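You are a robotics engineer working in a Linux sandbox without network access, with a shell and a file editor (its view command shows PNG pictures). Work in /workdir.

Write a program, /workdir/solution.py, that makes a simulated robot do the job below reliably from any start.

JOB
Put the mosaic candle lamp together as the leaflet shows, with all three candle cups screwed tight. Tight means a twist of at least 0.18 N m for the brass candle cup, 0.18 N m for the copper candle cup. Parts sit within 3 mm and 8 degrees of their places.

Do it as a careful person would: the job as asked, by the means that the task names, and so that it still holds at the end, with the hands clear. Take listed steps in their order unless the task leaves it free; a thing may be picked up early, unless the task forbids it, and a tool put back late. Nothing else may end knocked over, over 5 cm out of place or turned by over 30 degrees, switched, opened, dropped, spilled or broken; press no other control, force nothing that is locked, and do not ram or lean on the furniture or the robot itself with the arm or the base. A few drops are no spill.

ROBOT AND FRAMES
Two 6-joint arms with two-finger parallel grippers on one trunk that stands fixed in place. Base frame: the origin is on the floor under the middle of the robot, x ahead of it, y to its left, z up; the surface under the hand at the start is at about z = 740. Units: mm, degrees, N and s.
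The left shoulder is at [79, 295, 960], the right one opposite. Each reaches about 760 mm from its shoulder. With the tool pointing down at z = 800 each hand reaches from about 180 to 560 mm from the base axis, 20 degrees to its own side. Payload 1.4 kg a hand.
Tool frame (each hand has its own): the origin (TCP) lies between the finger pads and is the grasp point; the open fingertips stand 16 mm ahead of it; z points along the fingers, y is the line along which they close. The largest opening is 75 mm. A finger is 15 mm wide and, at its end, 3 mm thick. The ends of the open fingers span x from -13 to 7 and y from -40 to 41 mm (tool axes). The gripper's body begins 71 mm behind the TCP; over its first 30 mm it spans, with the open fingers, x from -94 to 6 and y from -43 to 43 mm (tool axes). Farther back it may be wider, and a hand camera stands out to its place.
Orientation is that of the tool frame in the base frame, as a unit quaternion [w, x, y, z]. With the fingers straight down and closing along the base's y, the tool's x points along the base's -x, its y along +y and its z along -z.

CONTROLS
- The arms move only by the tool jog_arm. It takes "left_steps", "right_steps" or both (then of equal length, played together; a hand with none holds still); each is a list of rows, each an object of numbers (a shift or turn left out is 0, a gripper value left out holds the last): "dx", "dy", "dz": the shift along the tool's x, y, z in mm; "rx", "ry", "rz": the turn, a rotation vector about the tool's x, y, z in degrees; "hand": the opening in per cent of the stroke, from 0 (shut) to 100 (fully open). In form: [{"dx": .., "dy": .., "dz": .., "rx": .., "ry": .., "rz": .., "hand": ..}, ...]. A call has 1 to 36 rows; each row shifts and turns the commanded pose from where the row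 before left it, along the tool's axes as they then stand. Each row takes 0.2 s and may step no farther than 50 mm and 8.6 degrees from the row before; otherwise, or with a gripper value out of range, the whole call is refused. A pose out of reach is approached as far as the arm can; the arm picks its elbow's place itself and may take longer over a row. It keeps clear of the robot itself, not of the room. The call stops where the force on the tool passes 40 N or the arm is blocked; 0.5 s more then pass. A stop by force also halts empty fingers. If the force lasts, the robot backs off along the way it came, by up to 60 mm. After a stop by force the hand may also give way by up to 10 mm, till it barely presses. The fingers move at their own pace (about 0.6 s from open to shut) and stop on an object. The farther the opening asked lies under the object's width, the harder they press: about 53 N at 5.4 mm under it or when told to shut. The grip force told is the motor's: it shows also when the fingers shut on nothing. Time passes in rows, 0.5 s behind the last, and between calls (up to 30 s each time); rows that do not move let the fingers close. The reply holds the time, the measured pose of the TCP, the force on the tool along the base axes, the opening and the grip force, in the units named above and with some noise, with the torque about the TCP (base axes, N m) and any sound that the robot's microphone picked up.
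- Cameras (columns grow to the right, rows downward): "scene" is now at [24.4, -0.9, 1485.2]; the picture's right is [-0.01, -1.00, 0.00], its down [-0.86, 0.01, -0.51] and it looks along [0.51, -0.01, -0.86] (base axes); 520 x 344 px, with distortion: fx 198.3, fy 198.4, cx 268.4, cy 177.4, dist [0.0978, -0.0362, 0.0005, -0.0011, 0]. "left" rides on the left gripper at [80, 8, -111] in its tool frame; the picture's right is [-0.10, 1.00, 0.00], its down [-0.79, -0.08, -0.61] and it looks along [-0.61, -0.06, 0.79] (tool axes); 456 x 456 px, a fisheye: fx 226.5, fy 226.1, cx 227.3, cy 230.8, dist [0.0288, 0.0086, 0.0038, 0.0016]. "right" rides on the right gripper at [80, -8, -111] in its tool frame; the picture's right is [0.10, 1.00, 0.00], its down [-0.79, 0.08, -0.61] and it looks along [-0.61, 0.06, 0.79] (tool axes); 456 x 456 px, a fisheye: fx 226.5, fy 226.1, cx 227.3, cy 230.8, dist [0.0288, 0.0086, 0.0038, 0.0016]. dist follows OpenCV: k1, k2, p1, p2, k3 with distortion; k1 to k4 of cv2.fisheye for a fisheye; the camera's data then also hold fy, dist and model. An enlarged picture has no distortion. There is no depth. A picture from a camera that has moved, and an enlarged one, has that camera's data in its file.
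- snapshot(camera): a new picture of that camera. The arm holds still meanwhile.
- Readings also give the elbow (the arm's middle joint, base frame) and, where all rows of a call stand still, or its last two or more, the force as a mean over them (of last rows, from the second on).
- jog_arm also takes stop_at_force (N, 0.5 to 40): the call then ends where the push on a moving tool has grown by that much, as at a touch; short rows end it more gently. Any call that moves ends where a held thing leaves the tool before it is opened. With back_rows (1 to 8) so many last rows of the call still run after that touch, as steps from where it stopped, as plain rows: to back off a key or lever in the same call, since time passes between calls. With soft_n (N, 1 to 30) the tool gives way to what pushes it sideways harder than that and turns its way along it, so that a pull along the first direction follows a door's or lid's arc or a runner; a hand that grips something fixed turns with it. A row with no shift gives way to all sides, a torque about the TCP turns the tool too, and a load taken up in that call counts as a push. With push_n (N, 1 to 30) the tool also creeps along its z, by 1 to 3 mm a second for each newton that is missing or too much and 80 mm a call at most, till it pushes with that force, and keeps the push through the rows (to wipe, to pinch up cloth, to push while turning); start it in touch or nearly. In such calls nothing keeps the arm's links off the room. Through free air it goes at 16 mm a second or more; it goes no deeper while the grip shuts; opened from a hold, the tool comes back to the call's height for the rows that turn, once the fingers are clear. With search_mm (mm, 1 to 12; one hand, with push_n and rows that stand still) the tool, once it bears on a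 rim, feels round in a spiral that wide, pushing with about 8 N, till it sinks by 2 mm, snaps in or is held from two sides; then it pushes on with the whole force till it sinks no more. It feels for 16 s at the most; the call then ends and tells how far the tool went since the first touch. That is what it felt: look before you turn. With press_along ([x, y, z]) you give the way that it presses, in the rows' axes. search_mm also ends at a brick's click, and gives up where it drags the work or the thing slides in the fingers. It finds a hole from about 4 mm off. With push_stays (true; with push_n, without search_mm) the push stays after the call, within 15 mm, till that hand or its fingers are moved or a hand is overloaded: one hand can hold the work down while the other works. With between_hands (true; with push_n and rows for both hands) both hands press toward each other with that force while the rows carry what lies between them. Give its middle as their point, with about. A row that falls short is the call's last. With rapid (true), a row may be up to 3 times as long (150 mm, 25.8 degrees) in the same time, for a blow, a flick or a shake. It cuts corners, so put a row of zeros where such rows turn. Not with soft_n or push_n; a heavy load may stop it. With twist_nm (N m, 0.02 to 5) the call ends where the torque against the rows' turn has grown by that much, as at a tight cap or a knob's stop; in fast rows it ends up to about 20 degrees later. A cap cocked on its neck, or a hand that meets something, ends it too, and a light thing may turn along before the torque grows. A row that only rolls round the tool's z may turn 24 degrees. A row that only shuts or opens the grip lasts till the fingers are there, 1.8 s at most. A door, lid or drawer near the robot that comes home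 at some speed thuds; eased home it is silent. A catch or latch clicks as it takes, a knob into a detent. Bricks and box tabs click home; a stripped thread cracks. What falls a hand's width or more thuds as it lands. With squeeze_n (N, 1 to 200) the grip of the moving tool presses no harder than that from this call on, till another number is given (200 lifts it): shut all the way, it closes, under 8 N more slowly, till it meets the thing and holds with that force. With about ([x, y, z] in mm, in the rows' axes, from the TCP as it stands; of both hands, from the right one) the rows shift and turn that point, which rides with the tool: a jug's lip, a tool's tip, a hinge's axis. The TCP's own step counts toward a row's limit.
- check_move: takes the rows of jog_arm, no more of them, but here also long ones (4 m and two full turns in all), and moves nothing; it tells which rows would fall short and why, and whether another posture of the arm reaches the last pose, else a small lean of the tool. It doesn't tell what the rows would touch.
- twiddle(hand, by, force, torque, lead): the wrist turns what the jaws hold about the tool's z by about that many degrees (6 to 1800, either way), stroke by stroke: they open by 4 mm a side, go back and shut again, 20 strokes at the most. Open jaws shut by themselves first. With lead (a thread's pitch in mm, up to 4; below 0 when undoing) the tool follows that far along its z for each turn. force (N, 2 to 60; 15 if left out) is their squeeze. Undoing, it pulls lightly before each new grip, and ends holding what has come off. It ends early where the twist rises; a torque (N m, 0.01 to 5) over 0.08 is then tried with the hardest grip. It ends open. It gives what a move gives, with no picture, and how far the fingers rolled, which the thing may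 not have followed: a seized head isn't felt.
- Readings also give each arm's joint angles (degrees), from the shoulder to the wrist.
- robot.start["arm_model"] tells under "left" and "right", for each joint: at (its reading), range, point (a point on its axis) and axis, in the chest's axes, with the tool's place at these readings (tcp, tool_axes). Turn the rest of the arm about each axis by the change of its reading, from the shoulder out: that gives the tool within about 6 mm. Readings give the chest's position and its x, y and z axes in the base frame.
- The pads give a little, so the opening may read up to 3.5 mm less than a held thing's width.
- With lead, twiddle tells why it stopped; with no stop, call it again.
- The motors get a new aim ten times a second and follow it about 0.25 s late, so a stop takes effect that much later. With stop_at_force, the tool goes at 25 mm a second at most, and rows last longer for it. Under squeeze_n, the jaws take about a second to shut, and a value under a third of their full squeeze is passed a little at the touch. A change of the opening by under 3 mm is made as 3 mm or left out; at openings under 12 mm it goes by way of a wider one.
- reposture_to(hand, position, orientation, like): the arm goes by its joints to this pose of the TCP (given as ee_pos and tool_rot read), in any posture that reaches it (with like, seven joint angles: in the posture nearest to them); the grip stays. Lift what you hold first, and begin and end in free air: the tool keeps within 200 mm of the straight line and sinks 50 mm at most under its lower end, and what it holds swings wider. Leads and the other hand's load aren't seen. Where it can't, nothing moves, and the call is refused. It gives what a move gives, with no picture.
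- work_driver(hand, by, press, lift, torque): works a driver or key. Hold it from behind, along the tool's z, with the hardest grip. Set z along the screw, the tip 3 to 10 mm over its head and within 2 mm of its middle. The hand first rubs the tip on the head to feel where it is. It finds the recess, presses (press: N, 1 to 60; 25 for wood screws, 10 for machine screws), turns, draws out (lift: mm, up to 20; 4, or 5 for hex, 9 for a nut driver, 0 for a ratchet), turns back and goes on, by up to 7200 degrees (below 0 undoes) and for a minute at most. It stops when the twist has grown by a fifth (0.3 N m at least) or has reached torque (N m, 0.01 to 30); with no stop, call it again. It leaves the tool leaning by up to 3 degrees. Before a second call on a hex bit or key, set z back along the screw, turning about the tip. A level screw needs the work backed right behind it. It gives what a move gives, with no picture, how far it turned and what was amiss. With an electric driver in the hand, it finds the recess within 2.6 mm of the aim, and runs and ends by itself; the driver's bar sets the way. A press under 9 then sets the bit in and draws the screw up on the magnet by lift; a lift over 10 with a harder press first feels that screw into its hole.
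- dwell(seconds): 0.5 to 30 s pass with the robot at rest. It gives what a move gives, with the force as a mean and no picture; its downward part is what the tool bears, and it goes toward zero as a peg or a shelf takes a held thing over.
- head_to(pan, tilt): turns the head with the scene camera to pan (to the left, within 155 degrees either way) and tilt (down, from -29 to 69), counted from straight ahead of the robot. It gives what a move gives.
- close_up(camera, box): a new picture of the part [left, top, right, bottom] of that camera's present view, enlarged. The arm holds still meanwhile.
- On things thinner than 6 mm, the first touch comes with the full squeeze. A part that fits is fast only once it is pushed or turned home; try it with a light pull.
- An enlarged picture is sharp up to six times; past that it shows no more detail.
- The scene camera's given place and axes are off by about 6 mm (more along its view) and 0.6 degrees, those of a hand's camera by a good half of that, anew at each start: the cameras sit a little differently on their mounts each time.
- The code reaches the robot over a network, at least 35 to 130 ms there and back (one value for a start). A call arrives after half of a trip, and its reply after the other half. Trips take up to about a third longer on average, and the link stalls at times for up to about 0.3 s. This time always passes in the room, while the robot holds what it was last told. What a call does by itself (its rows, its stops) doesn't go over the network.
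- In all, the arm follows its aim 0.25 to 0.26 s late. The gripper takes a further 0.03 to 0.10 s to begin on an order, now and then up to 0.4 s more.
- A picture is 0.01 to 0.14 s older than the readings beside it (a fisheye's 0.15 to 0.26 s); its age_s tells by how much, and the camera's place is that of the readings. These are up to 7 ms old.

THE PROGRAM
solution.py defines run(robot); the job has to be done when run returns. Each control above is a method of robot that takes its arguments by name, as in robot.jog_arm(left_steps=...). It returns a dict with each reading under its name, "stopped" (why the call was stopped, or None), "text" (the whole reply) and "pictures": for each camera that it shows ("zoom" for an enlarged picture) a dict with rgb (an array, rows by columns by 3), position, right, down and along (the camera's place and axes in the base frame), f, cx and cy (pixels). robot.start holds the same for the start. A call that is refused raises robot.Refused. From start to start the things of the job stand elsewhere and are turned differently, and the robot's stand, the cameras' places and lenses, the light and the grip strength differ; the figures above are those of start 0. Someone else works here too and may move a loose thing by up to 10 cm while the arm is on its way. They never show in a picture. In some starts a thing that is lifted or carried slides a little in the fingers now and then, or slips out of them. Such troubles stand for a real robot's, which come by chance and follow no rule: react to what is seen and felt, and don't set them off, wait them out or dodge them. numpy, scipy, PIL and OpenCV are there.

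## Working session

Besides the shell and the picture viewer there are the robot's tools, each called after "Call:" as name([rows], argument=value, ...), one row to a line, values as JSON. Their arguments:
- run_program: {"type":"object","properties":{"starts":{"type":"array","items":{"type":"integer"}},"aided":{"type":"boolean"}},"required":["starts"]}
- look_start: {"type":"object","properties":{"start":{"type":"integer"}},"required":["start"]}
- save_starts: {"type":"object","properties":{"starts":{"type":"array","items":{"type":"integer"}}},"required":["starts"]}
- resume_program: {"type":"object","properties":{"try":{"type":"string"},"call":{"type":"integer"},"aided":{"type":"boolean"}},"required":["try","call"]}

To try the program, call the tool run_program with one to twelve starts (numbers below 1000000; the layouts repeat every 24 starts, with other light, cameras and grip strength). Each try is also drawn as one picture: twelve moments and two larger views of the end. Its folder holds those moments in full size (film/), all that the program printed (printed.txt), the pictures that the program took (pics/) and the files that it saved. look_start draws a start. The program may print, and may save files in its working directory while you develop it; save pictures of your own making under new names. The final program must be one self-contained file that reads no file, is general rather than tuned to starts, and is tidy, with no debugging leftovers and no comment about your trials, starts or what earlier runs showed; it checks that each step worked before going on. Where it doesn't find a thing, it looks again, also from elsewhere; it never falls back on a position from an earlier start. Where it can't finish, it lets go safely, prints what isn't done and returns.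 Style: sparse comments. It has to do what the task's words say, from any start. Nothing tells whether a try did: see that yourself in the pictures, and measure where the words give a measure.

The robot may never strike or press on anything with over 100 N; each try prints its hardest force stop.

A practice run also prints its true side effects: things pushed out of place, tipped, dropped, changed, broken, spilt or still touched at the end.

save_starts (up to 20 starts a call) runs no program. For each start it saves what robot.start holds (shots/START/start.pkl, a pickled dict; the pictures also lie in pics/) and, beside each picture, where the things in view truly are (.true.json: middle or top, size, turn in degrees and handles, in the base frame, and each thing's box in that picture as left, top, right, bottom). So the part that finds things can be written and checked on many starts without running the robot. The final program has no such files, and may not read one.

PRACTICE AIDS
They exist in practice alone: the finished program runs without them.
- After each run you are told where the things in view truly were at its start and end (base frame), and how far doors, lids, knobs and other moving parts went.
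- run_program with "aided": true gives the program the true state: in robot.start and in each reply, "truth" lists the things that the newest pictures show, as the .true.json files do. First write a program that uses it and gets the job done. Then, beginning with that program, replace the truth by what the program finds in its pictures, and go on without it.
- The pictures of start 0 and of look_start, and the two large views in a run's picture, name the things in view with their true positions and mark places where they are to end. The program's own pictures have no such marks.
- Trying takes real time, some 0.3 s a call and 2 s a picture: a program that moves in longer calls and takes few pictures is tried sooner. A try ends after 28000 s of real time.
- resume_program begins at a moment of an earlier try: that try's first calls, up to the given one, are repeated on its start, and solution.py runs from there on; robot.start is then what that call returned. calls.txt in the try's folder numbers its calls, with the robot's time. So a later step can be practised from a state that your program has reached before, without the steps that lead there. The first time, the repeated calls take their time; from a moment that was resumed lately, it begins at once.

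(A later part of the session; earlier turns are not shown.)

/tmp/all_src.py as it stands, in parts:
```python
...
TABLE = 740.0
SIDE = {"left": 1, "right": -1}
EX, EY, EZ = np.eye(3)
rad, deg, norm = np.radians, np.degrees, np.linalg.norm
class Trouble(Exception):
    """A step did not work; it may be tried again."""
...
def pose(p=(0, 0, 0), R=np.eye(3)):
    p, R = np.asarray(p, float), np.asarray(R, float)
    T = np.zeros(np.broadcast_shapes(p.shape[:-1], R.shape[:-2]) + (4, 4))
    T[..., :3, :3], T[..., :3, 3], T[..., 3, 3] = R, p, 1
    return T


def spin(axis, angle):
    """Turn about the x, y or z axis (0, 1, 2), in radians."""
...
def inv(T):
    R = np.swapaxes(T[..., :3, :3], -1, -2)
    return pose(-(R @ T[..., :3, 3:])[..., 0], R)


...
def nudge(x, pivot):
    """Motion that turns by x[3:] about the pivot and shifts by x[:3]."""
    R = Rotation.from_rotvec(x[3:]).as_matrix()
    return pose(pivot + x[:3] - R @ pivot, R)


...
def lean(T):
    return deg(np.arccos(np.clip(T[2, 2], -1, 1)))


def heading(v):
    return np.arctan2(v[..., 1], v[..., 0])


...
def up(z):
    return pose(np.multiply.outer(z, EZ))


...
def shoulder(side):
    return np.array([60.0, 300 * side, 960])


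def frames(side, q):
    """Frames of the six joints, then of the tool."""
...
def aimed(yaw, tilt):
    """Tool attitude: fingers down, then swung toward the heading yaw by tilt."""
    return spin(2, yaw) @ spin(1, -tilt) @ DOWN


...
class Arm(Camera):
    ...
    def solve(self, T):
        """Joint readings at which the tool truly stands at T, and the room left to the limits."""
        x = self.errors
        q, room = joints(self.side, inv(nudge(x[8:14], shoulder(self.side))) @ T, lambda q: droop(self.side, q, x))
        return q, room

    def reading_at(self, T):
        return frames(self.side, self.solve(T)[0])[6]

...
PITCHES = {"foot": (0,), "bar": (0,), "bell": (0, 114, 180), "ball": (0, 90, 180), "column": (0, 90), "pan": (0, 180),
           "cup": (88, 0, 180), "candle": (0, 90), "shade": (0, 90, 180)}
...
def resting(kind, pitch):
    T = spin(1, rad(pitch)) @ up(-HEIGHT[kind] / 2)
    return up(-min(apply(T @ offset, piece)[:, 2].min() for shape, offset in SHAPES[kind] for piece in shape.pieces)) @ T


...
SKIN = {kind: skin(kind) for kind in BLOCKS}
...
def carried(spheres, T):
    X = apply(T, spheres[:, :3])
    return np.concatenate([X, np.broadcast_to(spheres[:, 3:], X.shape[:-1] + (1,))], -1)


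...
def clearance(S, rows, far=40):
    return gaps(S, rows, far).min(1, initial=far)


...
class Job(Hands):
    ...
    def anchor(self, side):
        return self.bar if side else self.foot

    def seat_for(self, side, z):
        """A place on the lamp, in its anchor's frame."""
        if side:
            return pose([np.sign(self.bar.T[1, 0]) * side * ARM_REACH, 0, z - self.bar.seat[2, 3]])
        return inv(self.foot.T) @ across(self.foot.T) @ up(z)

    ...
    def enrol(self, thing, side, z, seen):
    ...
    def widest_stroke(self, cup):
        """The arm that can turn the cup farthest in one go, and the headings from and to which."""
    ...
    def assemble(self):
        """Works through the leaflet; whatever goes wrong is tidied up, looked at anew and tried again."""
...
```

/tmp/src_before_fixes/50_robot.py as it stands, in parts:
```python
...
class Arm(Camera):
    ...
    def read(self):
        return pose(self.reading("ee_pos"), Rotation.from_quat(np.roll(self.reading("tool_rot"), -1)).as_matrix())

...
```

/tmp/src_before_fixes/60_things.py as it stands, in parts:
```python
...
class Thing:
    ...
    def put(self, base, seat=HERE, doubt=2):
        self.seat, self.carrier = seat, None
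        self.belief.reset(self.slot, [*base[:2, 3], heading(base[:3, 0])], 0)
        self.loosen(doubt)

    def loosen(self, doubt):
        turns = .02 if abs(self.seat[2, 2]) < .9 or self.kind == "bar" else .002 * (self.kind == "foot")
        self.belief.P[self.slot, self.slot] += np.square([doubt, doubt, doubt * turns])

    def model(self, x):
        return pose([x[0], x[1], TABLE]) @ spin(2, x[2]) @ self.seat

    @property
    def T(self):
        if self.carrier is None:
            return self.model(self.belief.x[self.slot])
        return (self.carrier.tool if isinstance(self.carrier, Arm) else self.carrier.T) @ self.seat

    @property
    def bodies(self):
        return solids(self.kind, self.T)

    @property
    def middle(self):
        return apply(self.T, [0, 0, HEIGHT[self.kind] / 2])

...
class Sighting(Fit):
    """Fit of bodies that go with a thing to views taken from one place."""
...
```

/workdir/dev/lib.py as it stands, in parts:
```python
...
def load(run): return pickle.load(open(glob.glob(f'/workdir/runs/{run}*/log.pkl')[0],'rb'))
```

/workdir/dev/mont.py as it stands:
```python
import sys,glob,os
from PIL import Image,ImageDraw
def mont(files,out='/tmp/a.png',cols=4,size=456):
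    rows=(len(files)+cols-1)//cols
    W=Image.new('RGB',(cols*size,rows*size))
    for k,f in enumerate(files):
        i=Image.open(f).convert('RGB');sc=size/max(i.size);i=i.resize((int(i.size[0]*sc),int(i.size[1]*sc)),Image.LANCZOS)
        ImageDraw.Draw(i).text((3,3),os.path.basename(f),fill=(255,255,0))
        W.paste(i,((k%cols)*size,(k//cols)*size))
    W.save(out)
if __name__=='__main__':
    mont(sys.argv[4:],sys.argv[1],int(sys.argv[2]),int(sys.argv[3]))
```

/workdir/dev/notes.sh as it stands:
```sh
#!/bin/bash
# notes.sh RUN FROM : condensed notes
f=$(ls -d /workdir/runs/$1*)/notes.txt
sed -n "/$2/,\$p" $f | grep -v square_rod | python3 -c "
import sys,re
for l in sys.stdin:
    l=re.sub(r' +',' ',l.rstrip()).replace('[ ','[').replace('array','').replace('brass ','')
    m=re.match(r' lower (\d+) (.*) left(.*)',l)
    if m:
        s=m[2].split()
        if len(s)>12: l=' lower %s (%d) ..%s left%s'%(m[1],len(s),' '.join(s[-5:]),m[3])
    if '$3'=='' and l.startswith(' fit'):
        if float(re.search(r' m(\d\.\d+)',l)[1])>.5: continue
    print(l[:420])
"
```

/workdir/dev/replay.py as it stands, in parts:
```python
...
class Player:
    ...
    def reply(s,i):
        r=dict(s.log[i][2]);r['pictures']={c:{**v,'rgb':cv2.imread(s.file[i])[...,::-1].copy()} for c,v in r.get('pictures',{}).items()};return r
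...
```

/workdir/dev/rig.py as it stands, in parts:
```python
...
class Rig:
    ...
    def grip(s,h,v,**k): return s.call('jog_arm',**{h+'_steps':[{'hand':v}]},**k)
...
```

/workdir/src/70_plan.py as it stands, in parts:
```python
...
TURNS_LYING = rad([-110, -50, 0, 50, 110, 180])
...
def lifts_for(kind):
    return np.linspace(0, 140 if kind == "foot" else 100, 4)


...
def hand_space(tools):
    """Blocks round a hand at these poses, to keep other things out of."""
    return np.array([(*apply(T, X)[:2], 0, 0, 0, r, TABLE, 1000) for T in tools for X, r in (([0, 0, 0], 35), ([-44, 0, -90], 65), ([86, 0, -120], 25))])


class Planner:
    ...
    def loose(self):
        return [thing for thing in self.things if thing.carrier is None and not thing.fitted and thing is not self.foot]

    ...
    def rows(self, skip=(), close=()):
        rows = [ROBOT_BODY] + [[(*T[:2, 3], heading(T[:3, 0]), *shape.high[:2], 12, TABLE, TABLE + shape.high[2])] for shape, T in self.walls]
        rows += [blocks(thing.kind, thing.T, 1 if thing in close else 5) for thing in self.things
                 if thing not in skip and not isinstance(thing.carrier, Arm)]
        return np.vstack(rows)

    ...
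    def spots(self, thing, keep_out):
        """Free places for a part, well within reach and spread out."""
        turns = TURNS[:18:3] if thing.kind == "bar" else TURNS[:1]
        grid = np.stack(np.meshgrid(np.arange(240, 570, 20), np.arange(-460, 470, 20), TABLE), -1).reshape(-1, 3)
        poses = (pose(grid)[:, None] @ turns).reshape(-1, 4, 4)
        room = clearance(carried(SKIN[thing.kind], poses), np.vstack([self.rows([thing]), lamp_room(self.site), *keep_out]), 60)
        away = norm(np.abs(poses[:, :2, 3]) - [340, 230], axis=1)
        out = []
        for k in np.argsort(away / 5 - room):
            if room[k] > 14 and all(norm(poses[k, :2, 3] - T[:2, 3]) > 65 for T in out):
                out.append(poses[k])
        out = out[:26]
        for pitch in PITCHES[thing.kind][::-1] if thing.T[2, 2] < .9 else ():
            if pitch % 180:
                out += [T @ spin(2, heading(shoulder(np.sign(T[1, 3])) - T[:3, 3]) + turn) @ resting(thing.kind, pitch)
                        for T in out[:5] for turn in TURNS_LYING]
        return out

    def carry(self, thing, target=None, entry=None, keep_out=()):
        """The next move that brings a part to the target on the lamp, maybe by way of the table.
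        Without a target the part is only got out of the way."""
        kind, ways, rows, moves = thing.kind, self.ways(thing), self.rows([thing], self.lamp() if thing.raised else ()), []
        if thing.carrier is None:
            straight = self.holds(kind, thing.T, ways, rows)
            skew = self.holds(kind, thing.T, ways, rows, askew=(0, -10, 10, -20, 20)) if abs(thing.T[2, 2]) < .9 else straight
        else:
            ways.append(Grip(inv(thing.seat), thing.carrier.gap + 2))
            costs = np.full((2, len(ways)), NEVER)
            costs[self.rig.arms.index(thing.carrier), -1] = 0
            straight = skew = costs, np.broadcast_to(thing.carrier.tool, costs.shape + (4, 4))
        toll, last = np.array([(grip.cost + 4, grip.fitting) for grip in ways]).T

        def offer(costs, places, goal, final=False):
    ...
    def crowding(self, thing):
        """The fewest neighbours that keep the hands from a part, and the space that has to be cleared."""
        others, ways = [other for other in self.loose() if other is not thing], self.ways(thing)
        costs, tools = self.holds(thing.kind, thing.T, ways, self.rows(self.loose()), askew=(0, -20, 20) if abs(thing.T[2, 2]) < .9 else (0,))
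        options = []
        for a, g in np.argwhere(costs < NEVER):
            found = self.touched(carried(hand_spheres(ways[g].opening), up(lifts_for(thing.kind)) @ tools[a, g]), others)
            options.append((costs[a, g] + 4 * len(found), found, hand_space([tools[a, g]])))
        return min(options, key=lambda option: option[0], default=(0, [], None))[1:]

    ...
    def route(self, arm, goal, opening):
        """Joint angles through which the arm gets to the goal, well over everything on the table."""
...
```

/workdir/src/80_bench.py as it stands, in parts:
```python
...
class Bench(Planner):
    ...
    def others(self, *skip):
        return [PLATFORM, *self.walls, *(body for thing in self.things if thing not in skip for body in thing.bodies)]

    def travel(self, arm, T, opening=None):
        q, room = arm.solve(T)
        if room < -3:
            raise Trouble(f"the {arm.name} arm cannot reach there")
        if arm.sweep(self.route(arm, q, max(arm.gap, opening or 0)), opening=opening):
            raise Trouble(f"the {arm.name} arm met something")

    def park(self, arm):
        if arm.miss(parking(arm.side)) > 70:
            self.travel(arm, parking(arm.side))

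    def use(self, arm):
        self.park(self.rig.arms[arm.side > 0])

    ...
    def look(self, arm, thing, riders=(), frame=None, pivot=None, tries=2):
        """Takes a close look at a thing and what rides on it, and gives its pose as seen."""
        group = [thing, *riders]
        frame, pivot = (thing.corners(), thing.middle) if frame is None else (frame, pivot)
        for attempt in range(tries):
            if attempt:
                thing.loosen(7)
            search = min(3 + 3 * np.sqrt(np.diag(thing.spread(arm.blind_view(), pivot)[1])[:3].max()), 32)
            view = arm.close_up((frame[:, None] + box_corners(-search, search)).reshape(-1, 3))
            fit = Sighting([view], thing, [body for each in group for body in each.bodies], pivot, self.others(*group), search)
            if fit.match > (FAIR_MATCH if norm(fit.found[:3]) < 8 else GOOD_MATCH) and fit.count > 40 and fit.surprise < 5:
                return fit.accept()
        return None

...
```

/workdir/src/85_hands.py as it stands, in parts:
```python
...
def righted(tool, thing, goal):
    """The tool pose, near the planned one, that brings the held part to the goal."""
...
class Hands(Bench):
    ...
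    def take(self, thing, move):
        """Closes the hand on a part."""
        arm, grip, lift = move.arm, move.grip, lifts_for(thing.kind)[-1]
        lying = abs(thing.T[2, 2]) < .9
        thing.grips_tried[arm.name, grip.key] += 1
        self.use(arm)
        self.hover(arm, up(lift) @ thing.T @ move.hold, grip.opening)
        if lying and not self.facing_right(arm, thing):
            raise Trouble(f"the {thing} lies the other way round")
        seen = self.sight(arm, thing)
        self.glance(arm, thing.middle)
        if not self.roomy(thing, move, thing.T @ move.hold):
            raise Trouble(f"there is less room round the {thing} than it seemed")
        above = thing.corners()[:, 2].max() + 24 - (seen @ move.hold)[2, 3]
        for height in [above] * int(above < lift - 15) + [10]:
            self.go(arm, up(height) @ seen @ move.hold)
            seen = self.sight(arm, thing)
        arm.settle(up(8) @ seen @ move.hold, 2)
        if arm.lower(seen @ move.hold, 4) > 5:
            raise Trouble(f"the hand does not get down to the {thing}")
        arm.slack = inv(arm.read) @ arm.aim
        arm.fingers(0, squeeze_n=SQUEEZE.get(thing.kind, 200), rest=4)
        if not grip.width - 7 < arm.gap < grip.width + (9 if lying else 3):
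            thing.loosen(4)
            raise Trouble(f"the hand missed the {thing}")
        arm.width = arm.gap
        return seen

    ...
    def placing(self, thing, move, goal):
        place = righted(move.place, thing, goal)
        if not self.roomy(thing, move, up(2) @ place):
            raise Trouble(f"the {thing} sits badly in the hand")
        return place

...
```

```bash
cd /workdir && cat dev/plantest.py dev/layouts.py dev/mock.py; python3 - <<'EOF'
import pickle,glob,json
print(glob.glob('/workdir/shots/10/*'),glob.glob('/workdir/shots/10/pics/*'))
d=json.load(open(glob.glob('/workdir/shots/10/pics/*scene.true.json')[0]));print(type(d),d if isinstance(d,dict) and len(str(d))<600 else str(d)[:1500])
EOF
```

```text
from lib import *
import time
class Dummy:
    def __init__(s,start): s.start=start
def tl(T): return '%d/%d'%(deg(heading(-T[:3,0])),-deg(np.arcsin(T[2,0])))
def sim(n,verbose):
    rig=Rig(Dummy(pickle.load(open(f'/workdir/shots/{n}/start.pkl','rb'))));P=Planner(rig);parts,walls=pickle.load(open(f'/workdir/dev/layout{n}.pkl','rb'))
    P.walls=[(Block(a,b),T) for a,b,T in walls]
    P.things=[Thing(rig.belief,*part,[*base[:2,3],heading(base[:3,0])],seat) for part,base,seat in parts];P.foot=foot=[t for t in P.things if t.kind=='foot'][0]
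    log=[];count=[0]
    def setq(arm,q):
        T=frames(arm.side,q)[6];rig.reply=dict(rig.reply);rig.reply[arm.name+'_ee_pos']=T[:3,3];rig.reply[arm.name+'_tool_rot']=np.roll(Rotation.from_matrix(T[:3,:3]).as_quat(),1)
    def go(arm,T,op):
        q=arm.solve(T)[0]
        try: P.route(arm,q,op)
        except Trouble as e: log.append('NOROUTE %s %s>%s %s'%(arm.name,arm.tool[:3,3].round(),T[:3,3].round(),arm.load))
        setq(arm,q)
    park=lambda a:pose([230,480*a.side,1050])@aimed(rad(45*a.side),rad(20))
    for a in rig.arms: setq(a,a.solve(park(a))[0])
    def put(t,T,seat=HERE): t.seat=seat;rig.belief.x[t.slot]=[*T[:2,3],heading(T[:3,0])]
    def do(t,m,entry=None,drag=False):
        count[0]+=1;a=m.arm;o=[x for x in rig.arms if x is not a][0];go(o,park(o),60);G=t.T@m.hold;h=lifts_for(t.kind)[-1];go(a,up(h)@G,m.grip.opening);E=m.place[-1] if drag else m.place
        log.append(f"{t.kind}{'!' if m.final else '~' if drag else ''}:{a.name[0]} {tl(G)}>{tl(E)}"+('' if m.final else '@%d,%d'%tuple(m.goal[:2,3]))+' w%d %.0f'%(m.grip.width,m.cost))
        if not drag:
            t.carrier,t.seat,a.load=a,inv(m.hold),t;go(a,up(entry if m.final else h)@m.place,m.grip.width)
        else: setq(a,a.solve(up(h)@E)[0])
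        a.load=None;t.carrier=None
        if m.final: t.carrier,t.seat=foot,inv(foot.T)@m.goal
        elif m.goal[2,2]>.9: put(t,m.goal)
        else: put(t,m.goal@inv(resting('cup',88)),resting('cup',88))
    def drag(t,planner):
        for _ in range(8):
            m,bl,space=planner()
            if m is None: log.append('NODRAG '+t.kind);return
            if t is foot: P.site=m.goal;bl=bl+[x for x in P.trapped() if x not in bl]
            if not bl: return do(t,m,drag=True)
            for b in bl: step(b,keep_out=[space])
        log.append('LOOP')
    def step(t,T=None,entry=None,keep_out=(),depth=0):
        for k in range(6):
            m=P.carry(t,T,entry,keep_out)
            if m:
                do(t,m,entry)
                if m.final or T is None: return True
                continue
            bl,space=P.crowding(t)
            if bl and depth<3:
                log.append('crowd:%d 0'%len(bl))
                for b in bl: step(b,keep_out=[*keep_out,space],depth=depth+1)
            elif t.kind=='bar': drag(t,lambda:P.drag_bar(t))
            else: break
        log.append('STUCK %s@%d,%d'%(t.kind,*t.T[:2,3]))
    t0=time.time();P.site=foot.T
    drag(foot,P.drag_foot)
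    F=across(foot.T)
    for kind,col,side,z,top in STEPS:
        t=max([t for t in P.loose() if t.kind==kind and col==t.colour],key=lambda t:side*t.T[1,3]);T=F@pose([95*side,0,z])
        if not step(t,T,top-z+22): t.carrier,t.seat=foot,inv(foot.T)@T
    print(n,'moves',count[0],'%.0fs'%(time.time()-t0),' | '.join(log) if verbose else [l for l in log if l[:2].isupper() or float(l.split()[-1])>36 or '~' in l or 'crowd' in l],flush=True)
for n in sys.argv[2:]: sim(int(n),int(sys.argv[1]))
from scantest import *
for run in sys.argv[1:]:
    rig,tiles,hands,tr=charts(run);c=Chart(tiles[:6]);top=c.table_top();wall=c.leaflet(top);F=find(c,top,PARTS,wall)
    A=[];B=[]
    for t in tr:
        f=min(F,key=lambda f:norm(f[1][:2,3]-t['centre'][:2]));A.append(np.r_[f[1][:2,3],1]);B.append(t['centre'][:2])
    W=np.linalg.lstsq(np.array(A),np.array(B),rcond=None)[0];fix=lambda T:pose([*np.r_[T[:2,3],1]@W,TABLE],T[:3,:3])
    out=[]
    for part,base,seat,sc in F:
        base=fix(base)
        for t in tr:
            if norm(base[:2,3]-t['centre'][:2])<12 and part[0] in('foot','cup'): base=pose(base[:3,3])@spin(2,rad(t['yaw']+180))
        out.append((part,base,seat))
    pickle.dump((out,[(s.low,s.high,fix(T)) for s,T in wall]),open('/workdir/dev/layout%d.pkl'%(int(run.split('start')[1])%24),'wb'))
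import sys,pickle,json,runpy,copy,os
sys.path.insert(0,'/workdir/dev')
from lib import *
class Mock:
    class Refused(Exception): pass
    def __init__(s,n):
        s.start=pickle.load(open(f'/workdir/shots/{n}/start.pkl','rb'));s.start['truth']=json.load(open(f'/workdir/shots/{n}/pics/000_scene.true.json'))['things']
        s.r={k:v for k,v in s.start.items() if k!='pictures'};s.r['left_mean force']=s.r['right_mean force']=[0,0,0];s.calls=0
        s.mount={h:inv(tool_of(s.r,h))@View(s.start['pictures'][h]).T for h in SIDE}
    def reply(s): s.calls+=1;return copy.deepcopy(s.r)
    def jog_arm(s,**k):
        for h in SIDE:
            T=tool_of(s.r,h)
            assert len(k.get(h+'_steps',[]))<=36
            for w in k.get(h+'_steps',[]):
                d=[w.get(a,0) for a in ('dx','dy','dz')];t=[w.get(a,0) for a in ('rx','ry','rz')]
                assert norm(d)<=50 and (norm(t)<=8.6 or k.get('rapid') or (t[0]==t[1]==0 and abs(t[2])<=24)),w
                T=T@pose(d,Rotation.from_rotvec(rad(t)).as_matrix())
                if joints(SIDE[h],T)[1]<-3: print('mock: unreachable',h,T[:3,3],deg(joints(SIDE[h],T)[0]))
                if 'hand' in w: s.r[h+'_finger_gap']=.75*w['hand']
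            s.r[h+'_ee_pos']=list(T[:3,3]);x=Rotation.from_matrix(T[:3,:3]).as_quat();s.r[h+'_tool_rot']=[x[3],*x[:3]]
        return s.reply()
    def pic(s,c):
        p=dict(s.start['pictures'][c]);p['rgb']=p['rgb']*0
        if c in SIDE:
            T=tool_of(s.r,c)@s.mount[c];p.update(position=T[:3,3],right=T[:3,0],down=T[:3,1],along=T[:3,2])
        return p
    def snapshot(s,camera): s.calls+=1;return dict(pictures={camera:s.pic(camera)},truth=s.start['truth'])
    def close_up(s,camera,box): s.calls+=1;return dict(pictures={'zoom':s.pic(camera)},truth=s.start['truth'])
    def __getattr__(s,n): return lambda **k:s.reply()
if __name__=='__main__':
    os.makedirs('/tmp/mock',exist_ok=True);os.chdir('/tmp/mock')
    for n in sys.argv[1:]:
        if os.path.exists('notes.txt'): os.remove('notes.txt')
        m=Mock(int(n));runpy.run_path('/workdir/solution.py')['run'](m);print(n,m.calls)
['/workdir/shots/10/start.pkl', '/workdir/shots/10/pics'] ['/workdir/shots/10/pics/000_scene.png', '/workdir/shots/10/pics/000_left.json', '/workdir/shots/10/pics/000_left.png', '/workdir/shots/10/pics/000_scene.json', '/workdir/shots/10/pics/000_scene.true.json', '/workdir/shots/10/pics/000_right.true.json', '/workdir/shots/10/pics/000_right.png', '/workdir/shots/10/pics/000_left.true.json', '/workdir/shots/10/pics/000_right.json']
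<class 'dict'> {'time_s': 0.0, 'things': [{'name': 'lamp foot', 'centre': [507.0, 37.0, 826.0], 'size': [144.0, 144.0, 173.0], 'yaw': -90.0, 'tilt': 0, 'foot_top_z': [740.0, 912.0], 'box': [232, 137, 268, 187]}, {'name': 'brass bell', 'centre': [391.0, 26.0, 753.0], 'size': [42.0, 42.0, 26.0], 'yaw': 73.0, 'tilt': 0, 'foot_top_z': [740.0, 766.0], 'box': [246, 191, 259, 205]}, {'name': 'painted ball', 'centre': [525.0, 210.0, 762.0], 'size': [50.0, 50.0, 44.0], 'yaw': -29.0, 'tilt': 0, 'foot_top_z': [740.0, 784.0]}, {'name': 'arm bar', 'centre': [546.0, 409.0, 752.0], 'size': [222.0, 32.0, 25.0], 'yaw': -33.0, 'tilt': 0, 'foot_top_z': [740.0, 765.0], 'box': [114, 141, 166, 191]}, {'name': 'brass column', 'centre': [643.0, 185.0, 762.0], 'size': [28.0, 28.0, 45.0], 'yaw': 26.0, 'tilt': 0, 'foot_top_z': [740.0, 785.0]}, {'name': 'drip pan', 'centre': [302.0, 27.0, 746.0], 'size': [60.0, 60.0, 13.0], 'yaw': -174.0, 'tilt': 0, 'foot_top_z': [740.0, 753.0], 'box': [243, 214, 262, 233]}, {'name': 'short candle', 'centre': [382.0, -51.0, 761.0], 'size': [18.0, 18.0, 43.0], 'yaw': 77.0, 'tilt': 0, 'foot_top_z': [740.0, 783.0], 'box': [273, 192, 279, 202]}, {'name': 'blue mosaic shade', 'centre': [577.0, -118.0, 780.0], 'size': [60.0, 57.0, 80.0], 'yaw': 11.0, 'tilt': 0, 'foot_top_z': [740.0, 820.0], 'box': [282, 132, 299, 157]}, {'name': 'drip pan', 'centre': [667.0, 83.0, 746.0], 'size': [60.0, 60.0, 13.0], 'yaw': -28.0, 'tilt': 0, 'foot_top_z': [740.0, 753.0], 'box': [228, 127, 243, 141]}, {'name'
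```

```bash
cd /workdir && dev/notes.sh 028_start0 "CHECKPOINT 02" | head -48; dev/notes.sh 028_start0 "TROUBLE 596" | head -36
```

```text
CHECKPOINT 02 call 260
TAKE 260 bar [636. 381. 752.] left -28/56 > 11/56 [539. 491. 740.] w 8 cost 11
 lower 271 4.0/3.0 4.0/3.4 2.0/2.3 left -1.4 miss [0.44 -0.04 -1.37 0.16 -0.06 -0.12] F [-2.1, -1.4, 1.1]
 took gap 4.8 truth (([2.7, 1.7, 0.5]), 91.0, 0)
 fit 0307_94_look bar m0.47 n 231 s17 [0.04 2.66 -0.43 -0.01 0. 1.43]
 slid z0 t0 F4,1 | z0 t0 F4,1 | z-0 t0 F3,0 | z0 t1 F4,1 | z-0 t1 F3,1 | z-1 t0 F2,-0 | z-1 t0 F2,-1 | z-1 t1 F3,0 | z-1 t1 F3,-0 | z-2 t1 F3,0 | z-2 t1 F2,0 | z-2 t1 F3,-1 | z-1 t1 F3,-2 | z-2 t1 F3,-0 | z-2 t1 F1,-1 | z-2 t1 F2,-2 | z-2 t1 F2,1 goal [538.77 490.91] 131.53247107346857 is [536.08 491.2 ] (([8.9, 4.8, -0.5]), 138.0, 0)
TAKE 307 bar [536. 491. 752.] left 133/-14 > 66/-14 [245. -5. 842.] w 32 cost 14
 fit 0309_95_look bar m0.33 n 377 s8 [1.59 -0.1 -0.15 -0. 0. 0.58]
 fit 0310_96_look bar m0.42 n 292 s25 [2.63 0.48 -0.03 0. -0. 1.02]
 fit 0313_97_look bar m0.31 n 291 s7 [0.1 0.62 0.32 0.01 0. 0.08]
 lower 326 4.0/0.6 4.0/1.0 -4.2/-1.0 left 8.6 miss [0.79 -0.87 8.61 -0.34 -0.21 0.24] F [0.0, -1.4, 9.7]
TROUBLE 326 the hand does not get down to the bar
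TAKE 328 bar [549. 504. 752.] left 132/-14 > 66/-14 [246. -6. 842.] w 32 cost 17
 fit 0330_100_look bar m0.36 n 376 s7 [0.27 1.23 0.01 0.01 0. 0.33]
 fit 0331_101_look bar m0.47 n 279 s24 [0.35 1.56 0.43 0.01 -0. 0.18]
 fit 0334_102_look bar m0.49 n 285 s7 [0.34 -0.29 0.27 0.02 0.01 -0.09]
 lower 344 4.0/0.9 4.0/0.5 -4.3/-0.8 left 8.4 miss [1.1 -0.98 8.4 -0.63 0.05 0.17] F [-2.1, -0.6, 9.3]
TROUBLE 344 the hand does not get down to the bar
TAKE 346 bar [549. 506. 752.] left 132/-14 > 66/-14 [246. -6. 842.] w 32 cost 21
 fit 0348_104_look bar m0.36 n 376 s6 [0.83 -1.29 0.35 -0.01 -0.01 0.05]
 fit 0349_105_look bar m0.45 n 276 s24 [1.02 -1.16 0.44 0.01 -0. -0.16]
 fit 0353_106_look bar m0.47 n 287 s7 [-0.5 -0.81 0.38 0.02 0. -0.17]
 lower 362 4.0/1.3 4.0/0.8 -4.9/-1.0 left 8.1 miss [0.41 -0.74 8.06 -0.22 0.09 0.22] F [-5.9, 0.2, 10.3]
TROUBLE 362 the hand does not get down to the bar
TAKE 364 bar [550. 504. 752.] left -47/50 > -90/50 [280. -300. 740.] w 32 cost 21
 fit 0366_108_look bar m0.25 n 235 s6 [-0.81 -0.65 -0.24 0.01 0.02 0.13]
 fit 0367_109_look bar m0.30 n 188 s24 [-3.51 -1.63 -0.02 -0. 0.01 -0.63]
TROUBLE 367 the bar is not where it was
SURVEY 378 17 missing []
 LAMP [249.0, -4.0, 826.0] 157.0 0 [('bell', 0.0, 0.0, 45.0, 0), ('ball', 0.0, -1.0, 80.0, 0)]
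TIME 476.9
CHECKPOINT 02 call 378
TAKE 378 bar [543. 497. 752.] left 137/-4 > -113/-4 [246. -6. 842.] w 32 cost 16
 lower 388 4.0/2.4 4.0/5.6 left -0.4 miss [-0.2 0.79 -0.4 -0.11 0.03 0.3 ] F [-3.4, -2.8, 0.2]
 took gap 29.8 truth (([1.7, -0.5, 0.5]), 138.0, 0)
 seat True gap 29.8 mid [-0.39 -0.39 4.16] lean 1.4
 seat True gap 29.8 mid [-0.42 0.18 2.69] lean 1.5
 seat True gap 29.8 mid [0.11 -0.24 3.04] lean 0.5
 lower 408 2.0/3.8 2.0/0.3 2.0/2.9 2.0/0.0 2.0/3.0 2.0/0.4 2.0/2.1 2.0/2.4 2.0/2.3 left -0.2 miss [-0.01 0.29 -0.23 0.36 -0.15 -0.05] F [2.2, -0.7, -1.4]
 lower 410 9.0/2.6 -5.6/-0.9 left 68.1 miss [0.74 1.07 68.07 0.45 -0.89 -0.33] F [-1.0, 3.8, 1.0]
 STOP 411 jog_arm stopped in row 3 (left hand): it sank and bears again, or is held from two sides; the commanded pose is now the measured one
 seek 411 ['the left tool went since the first touch: [0.3, -0.1, -15.0]'] gap 29.8
 lower 422 9.0/9.6 9.0/8.2 6.9/6.0 5.4/5.7 4.0/3.8 4.0/4.1 4.0/5.3 4.0/2.6 4.0/1.8 4.0/0.8 -5.3/-1.0 left 6.7 miss [-0.28 0.76 6.67 0.27 -0.21 -0.16] F [-0.2, 0.8, 4.8]
 inspect 426 bar (([1.2, -0.1, -0.4]), 1.0)
 LAMP [249.0, -4.0, 826.0] 157.0 0 [('bell', 0.0, 0.0, 45.0, 0), ('ball', 0.0, -1.0, 80.0, 0), ('bar', 0.0, 0.0, 114.0, 0)]
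TIME 552.2
CHECKPOINT 03 call 426
TAKE 426 column [311. -73. 762.] right 129/30 > 76/30 [246. -6. 854.] w 28 cost 12
TROUBLE 596 the cup lies the other way round
TAKE 597 blue shade [576. -93. 780.] right 40/30 > 90/30 [340. -220. 740.] w 60 cost 15
 lower 613 4.0/-0.5 4.0/2.4 4.0/5.1 2.0/2.0 left -0.5 miss [-1.42 0.43 -0.51 -0.16 0.39 -0.01] F [-3.2, -0.7, 0.5]
 took gap 56.8 truth (([1.9, 1.4, 0. ]), 2.0, 0)
 seat True gap 56.8 mid [-0.3 -0.16 -1.97] lean 0.2
 seat True gap 56.8 mid [-0.08 -0.18 -2.1 ] lean 0.3
 seat True gap 56.8 mid [-0.26 -0.42 -1.42] lean 1.2
 lower 634 3.0/1.5 3.0/1.9 3.0/2.6 3.0/4.0 3.0/3.2 3.0/1.4 3.0/0.8 -4.2/-0.9 left 5.6 miss [-0.66 1.67 5.58 0.37 0.31 0.1 ] F [-1.1, -0.2, 3.7]
 set blue shade truth (([2.3, 1.2, 0. ]), 52.0, 0)
TAKE 637 cup [670. -89. 754.] right -20/54 > 117/54 [348. 225. 753.] w 27 cost 35
 fit 0639_190_facing_right cup m0.32 n 215 s8 [-0.92 -0.55 1.16 -0.37 -0.4 -2.53]
 lower 654 4.0/-3.1 4.0/3.7 3.9/3.2 2.0/3.3 left -2.6 miss [0.19 -0.27 -2.57 -0.11 -0.05 -0.01] F [-2.4, -1.4, 1.7]
 took gap 25.6 truth (([6.5, 4.7, 0.4]), 126.0, 88)
 fit 0657_194_<genexpr> cup m0.21 n 242 s4 [-1.56 -0.08 -1.69 -0.48 -0.77 0.88]
 fit 0658_196_<genexpr> cup m0.27 n 125 s11 [0.98 -5.45 2.75 0.71 14. 6.03]
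 fit 0658_198_<genexpr> cup m0.50 n 159 s11 [-2.98 -5.3 -0.04 -5.81 -8.59 -1.34]
 fit 0658_199_<genexpr> cup m0.41 n 154 s11 [0.56 -4.39 -0.47 -0.67 -4.02 3.95]
 fit 0658_200_<genexpr> cup m0.36 n 146 s11 [-2.75 -5.05 0.51 -3.19 -0.38 6.25]
 fit 0658_202_<genexpr> cup m0.26 n 160 s11 [-3.12 2.77 10.12 3.03 -8.33 -0.56]
 fit 0658_203_<genexpr> cup m0.36 n 164 s11 [-2.34 2.71 -0.46 3.92 -2.19 3.02]
 fit 0658_204_<genexpr> cup m0.28 n 157 s11 [-4.05 3. 5.4 3.92 -3.21 2.03]
 fit 0658_205_<genexpr> cup m0.36 n 160 s11 [4.27 -2.55 6.06 -5.01 -1.28 -1.12]
 fit 0658_206_<genexpr> cup m0.30 n 172 s11 [-4.86 -1.81 12.81 -9.29 3.54 7.72]
 fit 0658_207_<genexpr> cup m0.21 n 190 s11 [-0.03 -0.11 -8.9 1.66 3.75 -1.9 ]
 fit 0658_208_<genexpr> cup m0.19 n 150 s11 [-4.84 0.2 10.84 -6.8 -0.72 -1.57]
 fit 0658_209_<genexpr> cup m0.16 n 182 s11 [4.58 -3.5 4.31 -9.5 10.98 -3.71]
 fit 0658_210_<genexpr> cup m0.27 n 172 s11 [0.57 2.38 4.29 7.04 -9.92 9.92]
 fit 0658_211_<genexpr> cup m0.21 n 177 s11 [5.14 -3.6 7.83 -9.1 2.53 -7.08]
 fit 0658_212_<genexpr> cup m0.27 n 195 s11 [-5.65 3.99 6.41 8.33 -12.25 -0.38]
 fit 0658_213_<genexpr> cup m0.17 n 192 s11 [-7.49 5.1 10.33 10.86 -11.08 -0.44]
 fit 0658_214_<genexpr> cup m0.19 n 185 s11 [-1.4 -0.08 5.84 -2.19 5.4 -2.07]
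 fit 0658_215_<genexpr> cup m0.19 n 193 s11 [-5.51 3.05 0.62 7.32 -1.87 2.77]
 seat True gap 25.6 mid [-5.69 -2.58 15.51] lean 90.3
TROUBLE 658 the cup sits badly in the hand
 seat True gap 25.6 mid [-5.4 -2. 14.69] lean 90.9
 lower 684 (21) ..3.0/2.7 3.0/0.5 3.0/0.3 3.0/0.2 -7.7/-1.9 left 5.1 miss [1.96 -0.72 5.13 0.08 -1.09 -0.28] F [2.5, 1.2, -0.5]Traceback (most recent call last):
  File "<string>", line 11, in <module>
    print(l[:420])
    ~~~~~^^^^^^^^^
BrokenPipeError: [Errno 32] Broken pipe
Traceback (most recent call last):
  File "<string>", line 11, in <module>
    print(l[:420])
    ~~~~~^^^^^^^^^
BrokenPipeError: [Errno 32] Broken pipe
```

```bash
cd /workdir/runs/028_start0/fits && python3 ../../../dev/mont.py /tmp/m.png 3 520 0307_94* 0309_95* 0310_96* 0313_97* 0367_109* $(ls 038[0-9]*look* | head -1) 0657_194* $(ls 0658_19[57]*)
```

```text
(no output)
```

View /tmp/m.png

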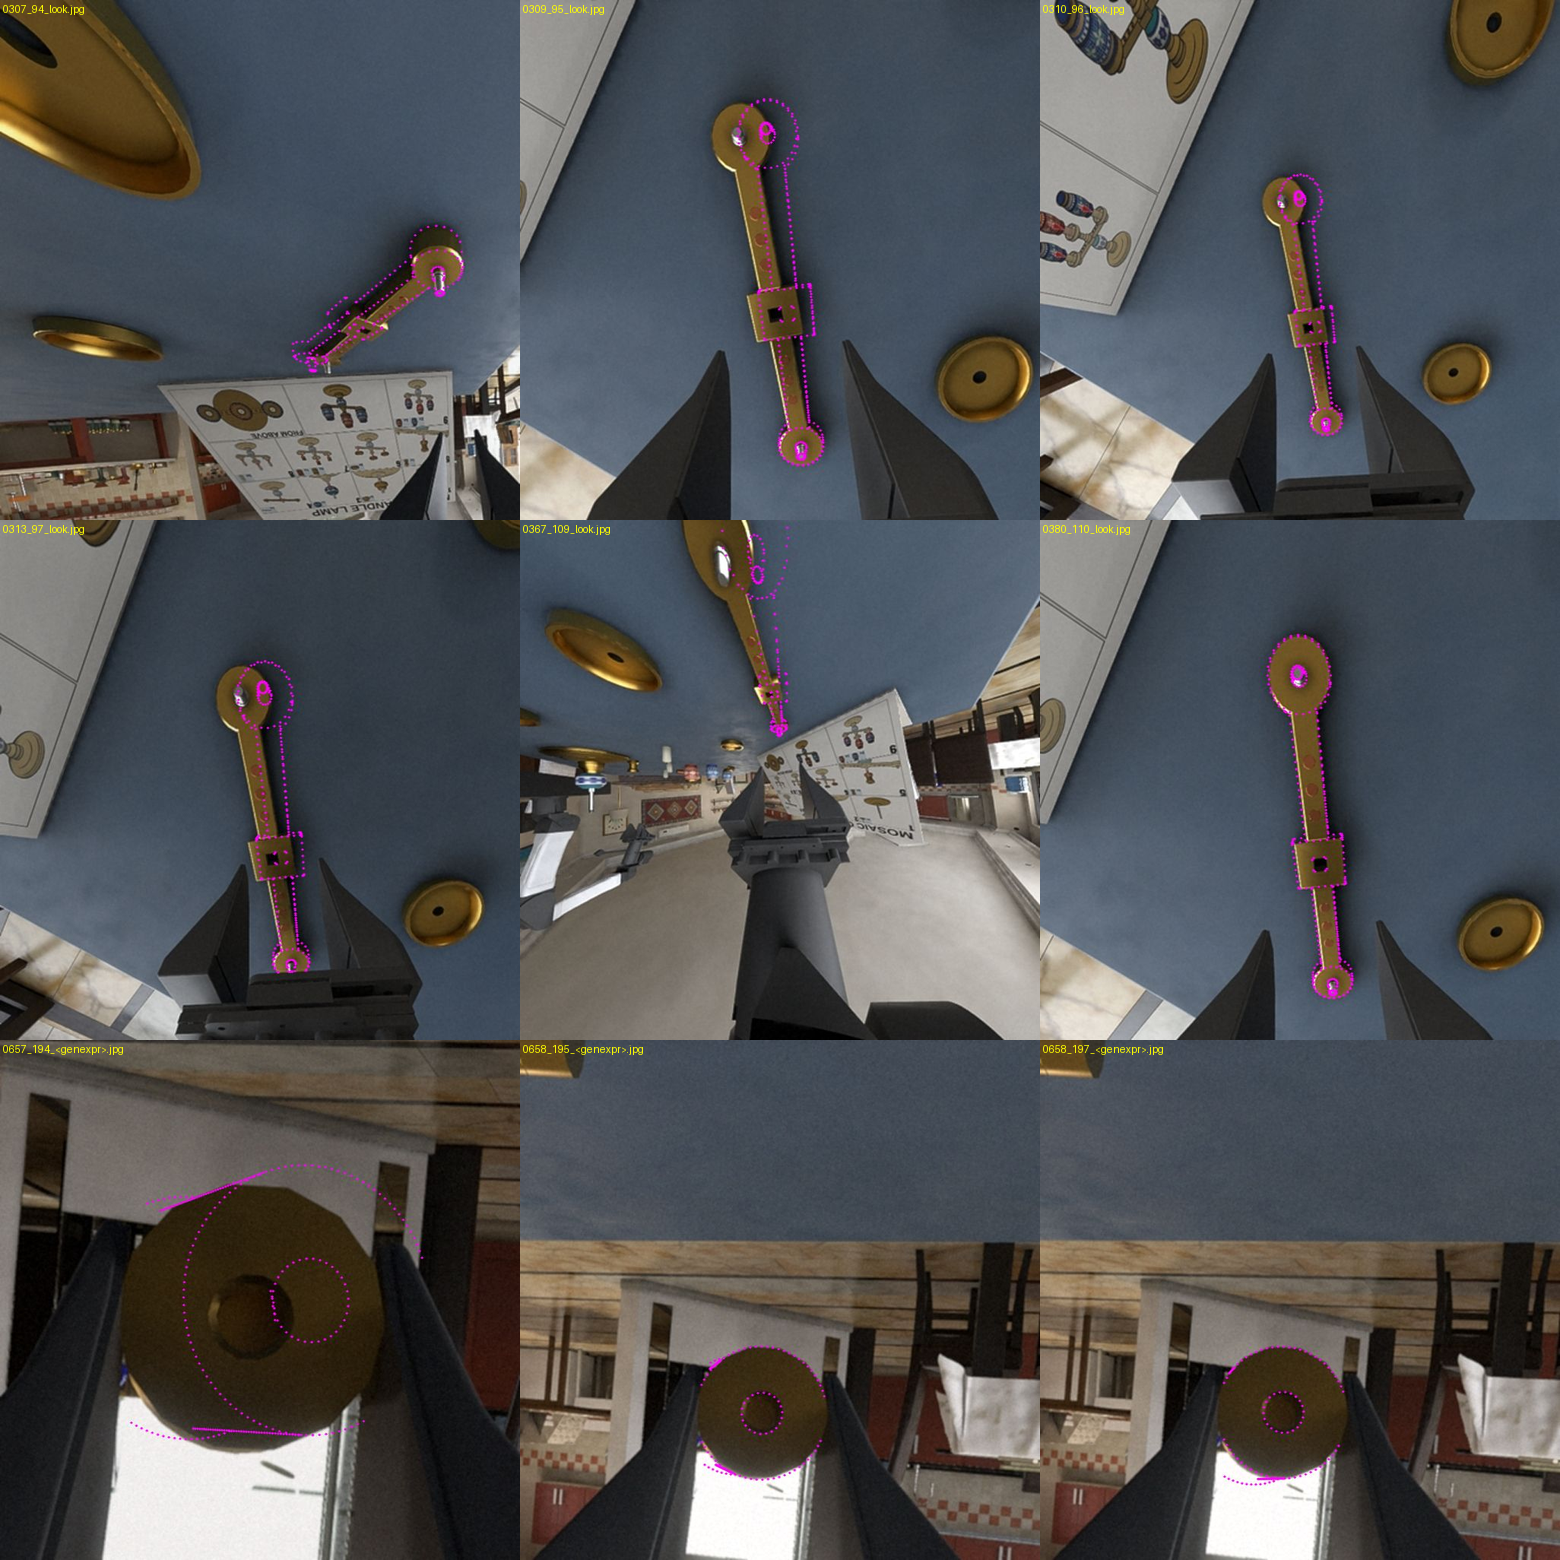

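```bash
cd /workdir && python3 - <<'EOF'
def sub(f,a,b,n=1):
    s=open('src/'+f).read();assert s.count(a)>=1,(f,a);assert n!=1 or s.count(a)==1,(f,a,s.count(a));open('src/'+f,'w').write(s.replace(a,b))
sub('60_things.py','''        turns = .02 if abs(self.seat[2, 2]) < .9 or self.kind == "bar" else''','''        turns = .02 if self.lying or self.kind == "bar" else''')
sub('60_things.py','''    @property
    def raised(self):''','''    @property
    def lying(self):
        return abs(self.T[2, 2]) < .9

    @property
    def raised(self):''')
sub('80_bench.py','''            fit = Sighting([view], thing, [body for each in group for body in each.bodies], pivot, self.others(*group), search)
''','''            bodies, others = [body for each in group for body in each.bodies], self.others(*group)
            fit = max((Sighting([view], thing, bodies, pivot, others, search, nudge(np.r_[np.zeros(5), turn], pivot)) for turn in turns),
                      key=lambda fit: fit.match - .01 * fit.surprise)
''')
sub('80_bench.py','''        for attempt in range(tries):
            if attempt:
                thing.loosen(7)''','''        turns = rad([0, -10, 10, -20, 20] if thing.lying else [0, -4, 4, -8, 8] if thing.kind == "bar" and not thing.fitted else [0])
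        for attempt in range(tries):
            if attempt:
                thing.loosen(7)''')
sub('70_plan.py','''        out = out[:26]
        for pitch in PITCHES[thing.kind][::-1] if thing.T[2, 2] < .9 else ():
            if pitch % 180:
                out += [T @ spin(2, heading(shoulder(np.sign(T[1, 3])) - T[:3, 3]) + turn) @ resting(thing.kind, pitch)
                        for T in out[:5] for turn in TURNS_LYING]
        return out
''','''        lying = [T @ spin(2, heading(shoulder(side) - T[:3, 3]) + turn) @ resting(thing.kind, pitch)
                 for pitch in PITCHES[thing.kind] if pitch % 180 and thing.T[2, 2] < .9
                 for side in SIDE.values() for T in [T for T in out if side * T[1, 3] > 0][:8 if side * thing.T[1, 3] > 0 else 2]
                 for turn in TURNS_LYING]
        return out[:26] + lying
''')
sub('70_plan.py','''            options.append((costs[a, g] + 4 * len(found), found, hand_space([tools[a, g]])))
''','''            if found:
                options.append((costs[a, g] + 4 * len(found), found, hand_space([tools[a, g]])))
''')
s=open('src/70_plan.py').read()
s=s.replace('if abs(thing.T[2, 2]) < .9 else','if thing.lying else');open('src/70_plan.py','w').write(s)
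sub('85_hands.py','''        lying = abs(thing.T[2, 2]) < .9
''','')
sub('85_hands.py','if lying and not self.facing_right','if thing.lying and not self.facing_right')
sub('85_hands.py','(9 if lying else 3)','(9 if thing.lying else 3)')
EOF
grep -n "lying" src/*.py | cut -c1-170
cat > dev/plansim.py <<'EOF'
"""Runs the job's logic without a robot, with noise, moved things and slips."""
import sys;sys.path.insert(0,'/workdir/dev')
from lib import *
import lib,time,traceback
sys.modules['__main__'].__dict__.update(lib.__dict__)
def tl(T): return '%d/%d'%(deg(heading(-T[:3,0])),-deg(np.arcsin(T[2,0])))
def drop(thing,xy,rng,pitch=None):
    if pitch is None: seat=thing.seat
    else: seat=resting(thing.kind,pitch)
    thing.put(pose([*xy,TABLE])@spin(2,rng.uniform(-3.14,3.14) if pitch is not None else heading(thing.T[:3,0 if not thing.lying else 2])+rng.normal()*.15),seat)
class Sim(Job):
    def free_place(s,thing,centre,reach,pitch=None,margin=12):
        old=(s.rig.belief.x[thing.slot].copy(),thing.seat)
        for _ in range(60):
            a=s.rng.uniform(0,6.28);xy=centre+s.rng.uniform(*reach)*np.array([np.cos(a),np.sin(a)])
            drop(thing,xy,s.rng,pitch)
            far=min(norm(xy-shoulder(k)[:2]) for k in(1,-1))
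            if clearance(carried(SKIN[thing.kind],thing.T[None]),s.rows([thing]))[0]>margin and 235<xy[0] and far<max(s.farthest,min(norm(centre-shoulder(k)[:2]) for k in(1,-1))) and abs(xy[1])<560: return True
        s.rig.belief.x[thing.slot],thing.seat=old
    def travel(s,arm,T,opening=None):
        q,room=arm.solve(T)
        if room<-3: raise Trouble('cannot reach')
        s.route(arm,q,max(arm.gap,opening or 0));arm.read=arm.aim=frames(arm.side,q)[6]
        if opening: s.gap(arm,opening)
    def gap(s,arm,g): s.rig.reply[arm.name+'_finger_gap']=g
    def at(s,arm,T): arm.read=arm.aim=arm.reading_at(T)
    def survey(s): s.stale=False;[s.park(a) for a in s.rig.arms]
    def square_rod(s): pass
    def back_off(s,arm): pass
    def in_hand(s,arm): return True
    def take(s,t,m):
        t.grips_tried[m.arm.name,m.grip.key]+=1;s.use(m.arm);s.travel(m.arm,up(lifts_for(t.kind)[-1])@t.T@m.hold,m.grip.opening);s.moves+=1
        if s.moves>70: raise SystemError('too many moves')
        if s.moves==s.disturb_at and t is not s.foot and t.carrier is None:
            s.free_place(t,t.T[:2,3].copy(),(50,100));s.stale=True;raise Trouble('moved %s>%s'%(t,t.middle[:2].round()))
        s.log.append(f"{t.kind}@%d,%d{'!' if m.final else '~' if m.place.ndim>2 else ''}:{m.arm.name[0]} {tl(t.T@m.hold)}>{tl(m.place if m.place.ndim==2 else m.place[-1])}"%tuple(t.middle[:2])+('' if m.final else '@%d,%d'%tuple(m.goal[:2,3]))+' w%d %.0f'%(m.grip.width,m.cost))
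        s.worst=max(s.worst,m.cost)
    def pick(s,t,m):
        s.take(t,m);a=m.arm
        if s.rng.random()<s.slip:
            P=PITCHES[t.kind];s.free_place(t,t.middle[:2],(0,40),P[0] if s.rng.random()<.4 else P[s.rng.integers(len(P))],2);s.stale=True
            raise Trouble('slipped %s>%s %d'%(t,t.middle[:2].round(),lean(t.T)))
        t.carrier,t.seat,a.load,a.picked_at,a.fumbles=a,inv(t.T@m.hold)@t.T,t,t.T@m.hold,0;s.gap(a,m.grip.width-3)
    def set_down(s,t,m):
        a=m.arm;s.travel(a,up(100)@s.placing(t,m,m.goal));seat=resting(t.kind,min(PITCHES[t.kind],key=lambda p:abs(p-lean(m.goal))))
        t.put(pose(t.middle+s.rng.normal(size=3)*(8 if t.lying else 2))@spin(2,heading(t.T[:3,0 if m.goal[2,2]>.9 else 2])),seat);a.load=None
    def unload(s,arm):
        t=arm.load;arm.fumbles+=1;m=arm.fumbles<3 and s.carry(t)
        if m: return s.set_down(t,m)
        T=arm.picked_at@t.seat;s.log.append('PUTBACK');t.put(pose([*T[:2,3],TABLE]),inv(pose([*T[:2,3],TABLE]))@T);arm.load=None
    def slide(s,t,m):
        s.take(t,m);s.at(m.arm,up(lifts_for(t.kind)[-1])@m.place[-1]);t.put(pose(s.rng.normal(size=3)*10)@m.goal@spin(2,s.rng.normal()*(.2 if t is s.foot else .08)),doubt=1)
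    def present(s,t,m,side,z,top): s.travel(m.arm,up(top-z+22)@s.placing(t,m,s.anchor(side).T@s.seat_for(side,z)))
    def line_up(s,t,m,side,z,top): return righted(m.place,t,s.anchor(side).T@s.seat_for(side,z))
    def thread_on(s,*a): return True
    set_on_stud=thread_on
    def let_go(s,arm): arm.load=None
    def confirm(s,t,side,z,arm=None): s.enrol(t,side,z,t.T)
    def screw(s,cup,side,z):
        arm,first,last=s.widest_stroke(cup);s.use(arm);s.travel(arm,pose(cup.T[:3,3]+63*EZ)@aimed(rad(first),0),42);s.log.append('screw %d'%(first-last));s.slack_cup,s.done=None,s.done+1
        s.stroke=min(s.stroke,first-last)
def sim(layout,seed,verbose=False):
    f=sorted(glob.glob('/workdir/runs/*_start%d/state_00u0.pkl'%layout))[-1]
    job,_=pickle.load(open(f,'rb'));job.__class__=Sim;job.rng=rng=np.random.default_rng(seed*100+layout)
    for a in job.rig.arms:
        if 'read' not in a.__dict__: a.read=a.reported
    job.rig.reply=dict(job.rig.reply);job.log=[];job.moves=0;job.worst=0;job.stroke=999;job.disturb_at=rng.integers(1,26);job.slip=.1*(seed%2)
    job.farthest=max(min(norm(t.middle[:2]-shoulder(k)[:2]) for k in(1,-1)) for t in job.things)
    job.rig.belief.x[job.foot.slot[2]]=rng.uniform(0,1.57)
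    for t in job.loose(): job.rig.belief.x[t.slot[:2]]+=rng.normal(size=2)*2
    ti=Trouble.__init__;Trouble.__init__=lambda s,*a:(ti(s,*a),job.log.append('T:'+a[0]))[0];t0=time.time();res='ok'
    if job.missing: res='missing'
    else:
      try: job.assemble()
      except Trouble as e: res='FAIL %s'%e
      except Exception as e: res='CRASH '+traceback.format_exc()[-400:]
    Trouble.__init__=ti
    T=collections.Counter(l for l in job.log if l[:2] in('T:','PU'))
    print(layout,seed,res,'done',job.done,'moves',job.moves,'worst %.0f'%job.worst,'stroke %d'%job.stroke,'%.0fs'%(time.time()-t0),' | '.join(job.log) if verbose else dict(T),flush=True)
    return job
if __name__=='__main__':
    for seed in eval(sys.argv[2]):
        for layout in eval(sys.argv[1]): sim(layout,seed,len(sys.argv)>3)
EOF
OMP_NUM_THREADS=1 python3 dev/plansim.py [10,0] [0] v
```

```text
src/60_things.py:26:        turns = .02 if self.lying or self.kind == "bar" else .002 * (self.kind == "foot")
src/60_things.py:47:    def lying(self):
src/70_plan.py:66:def lying_grips(kind):
src/70_plan.py:163:        return grips(thing.kind) + ([] if thing.T[2, 2] > .9 and thing.carrier is None else lying_grips(thing.kind))
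src/70_plan.py:191:        lying = [T @ spin(2, heading(shoulder(side) - T[:3, 3]) + turn) @ resting(thing.kind, pitch)
src/70_plan.py:195:        return out[:26] + lying
src/70_plan.py:203:            skew = self.holds(kind, thing.T, ways, rows, askew=(0, -10, 10, -20, 20)) if thing.lying else straight
src/70_plan.py:239:        costs, tools = self.holds(thing.kind, thing.T, ways, self.rows(self.loose()), askew=(0, -20, 20) if thing.lying else (0,))
src/80_bench.py:96:        turns = rad([0, -10, 10, -20, 20] if thing.lying else [0, -4, 4, -8, 8] if thing.kind == "bar" and not thing.fitted else [0])
src/80_bench.py:119:        """Checks which end of a lying part is which, and puts that right."""
src/85_hands.py:52:        if thing.lying and not self.facing_right(arm, thing):
src/85_hands.py:67:        if not grip.width - 7 < arm.gap < grip.width + (9 if thing.lying else 3):
```

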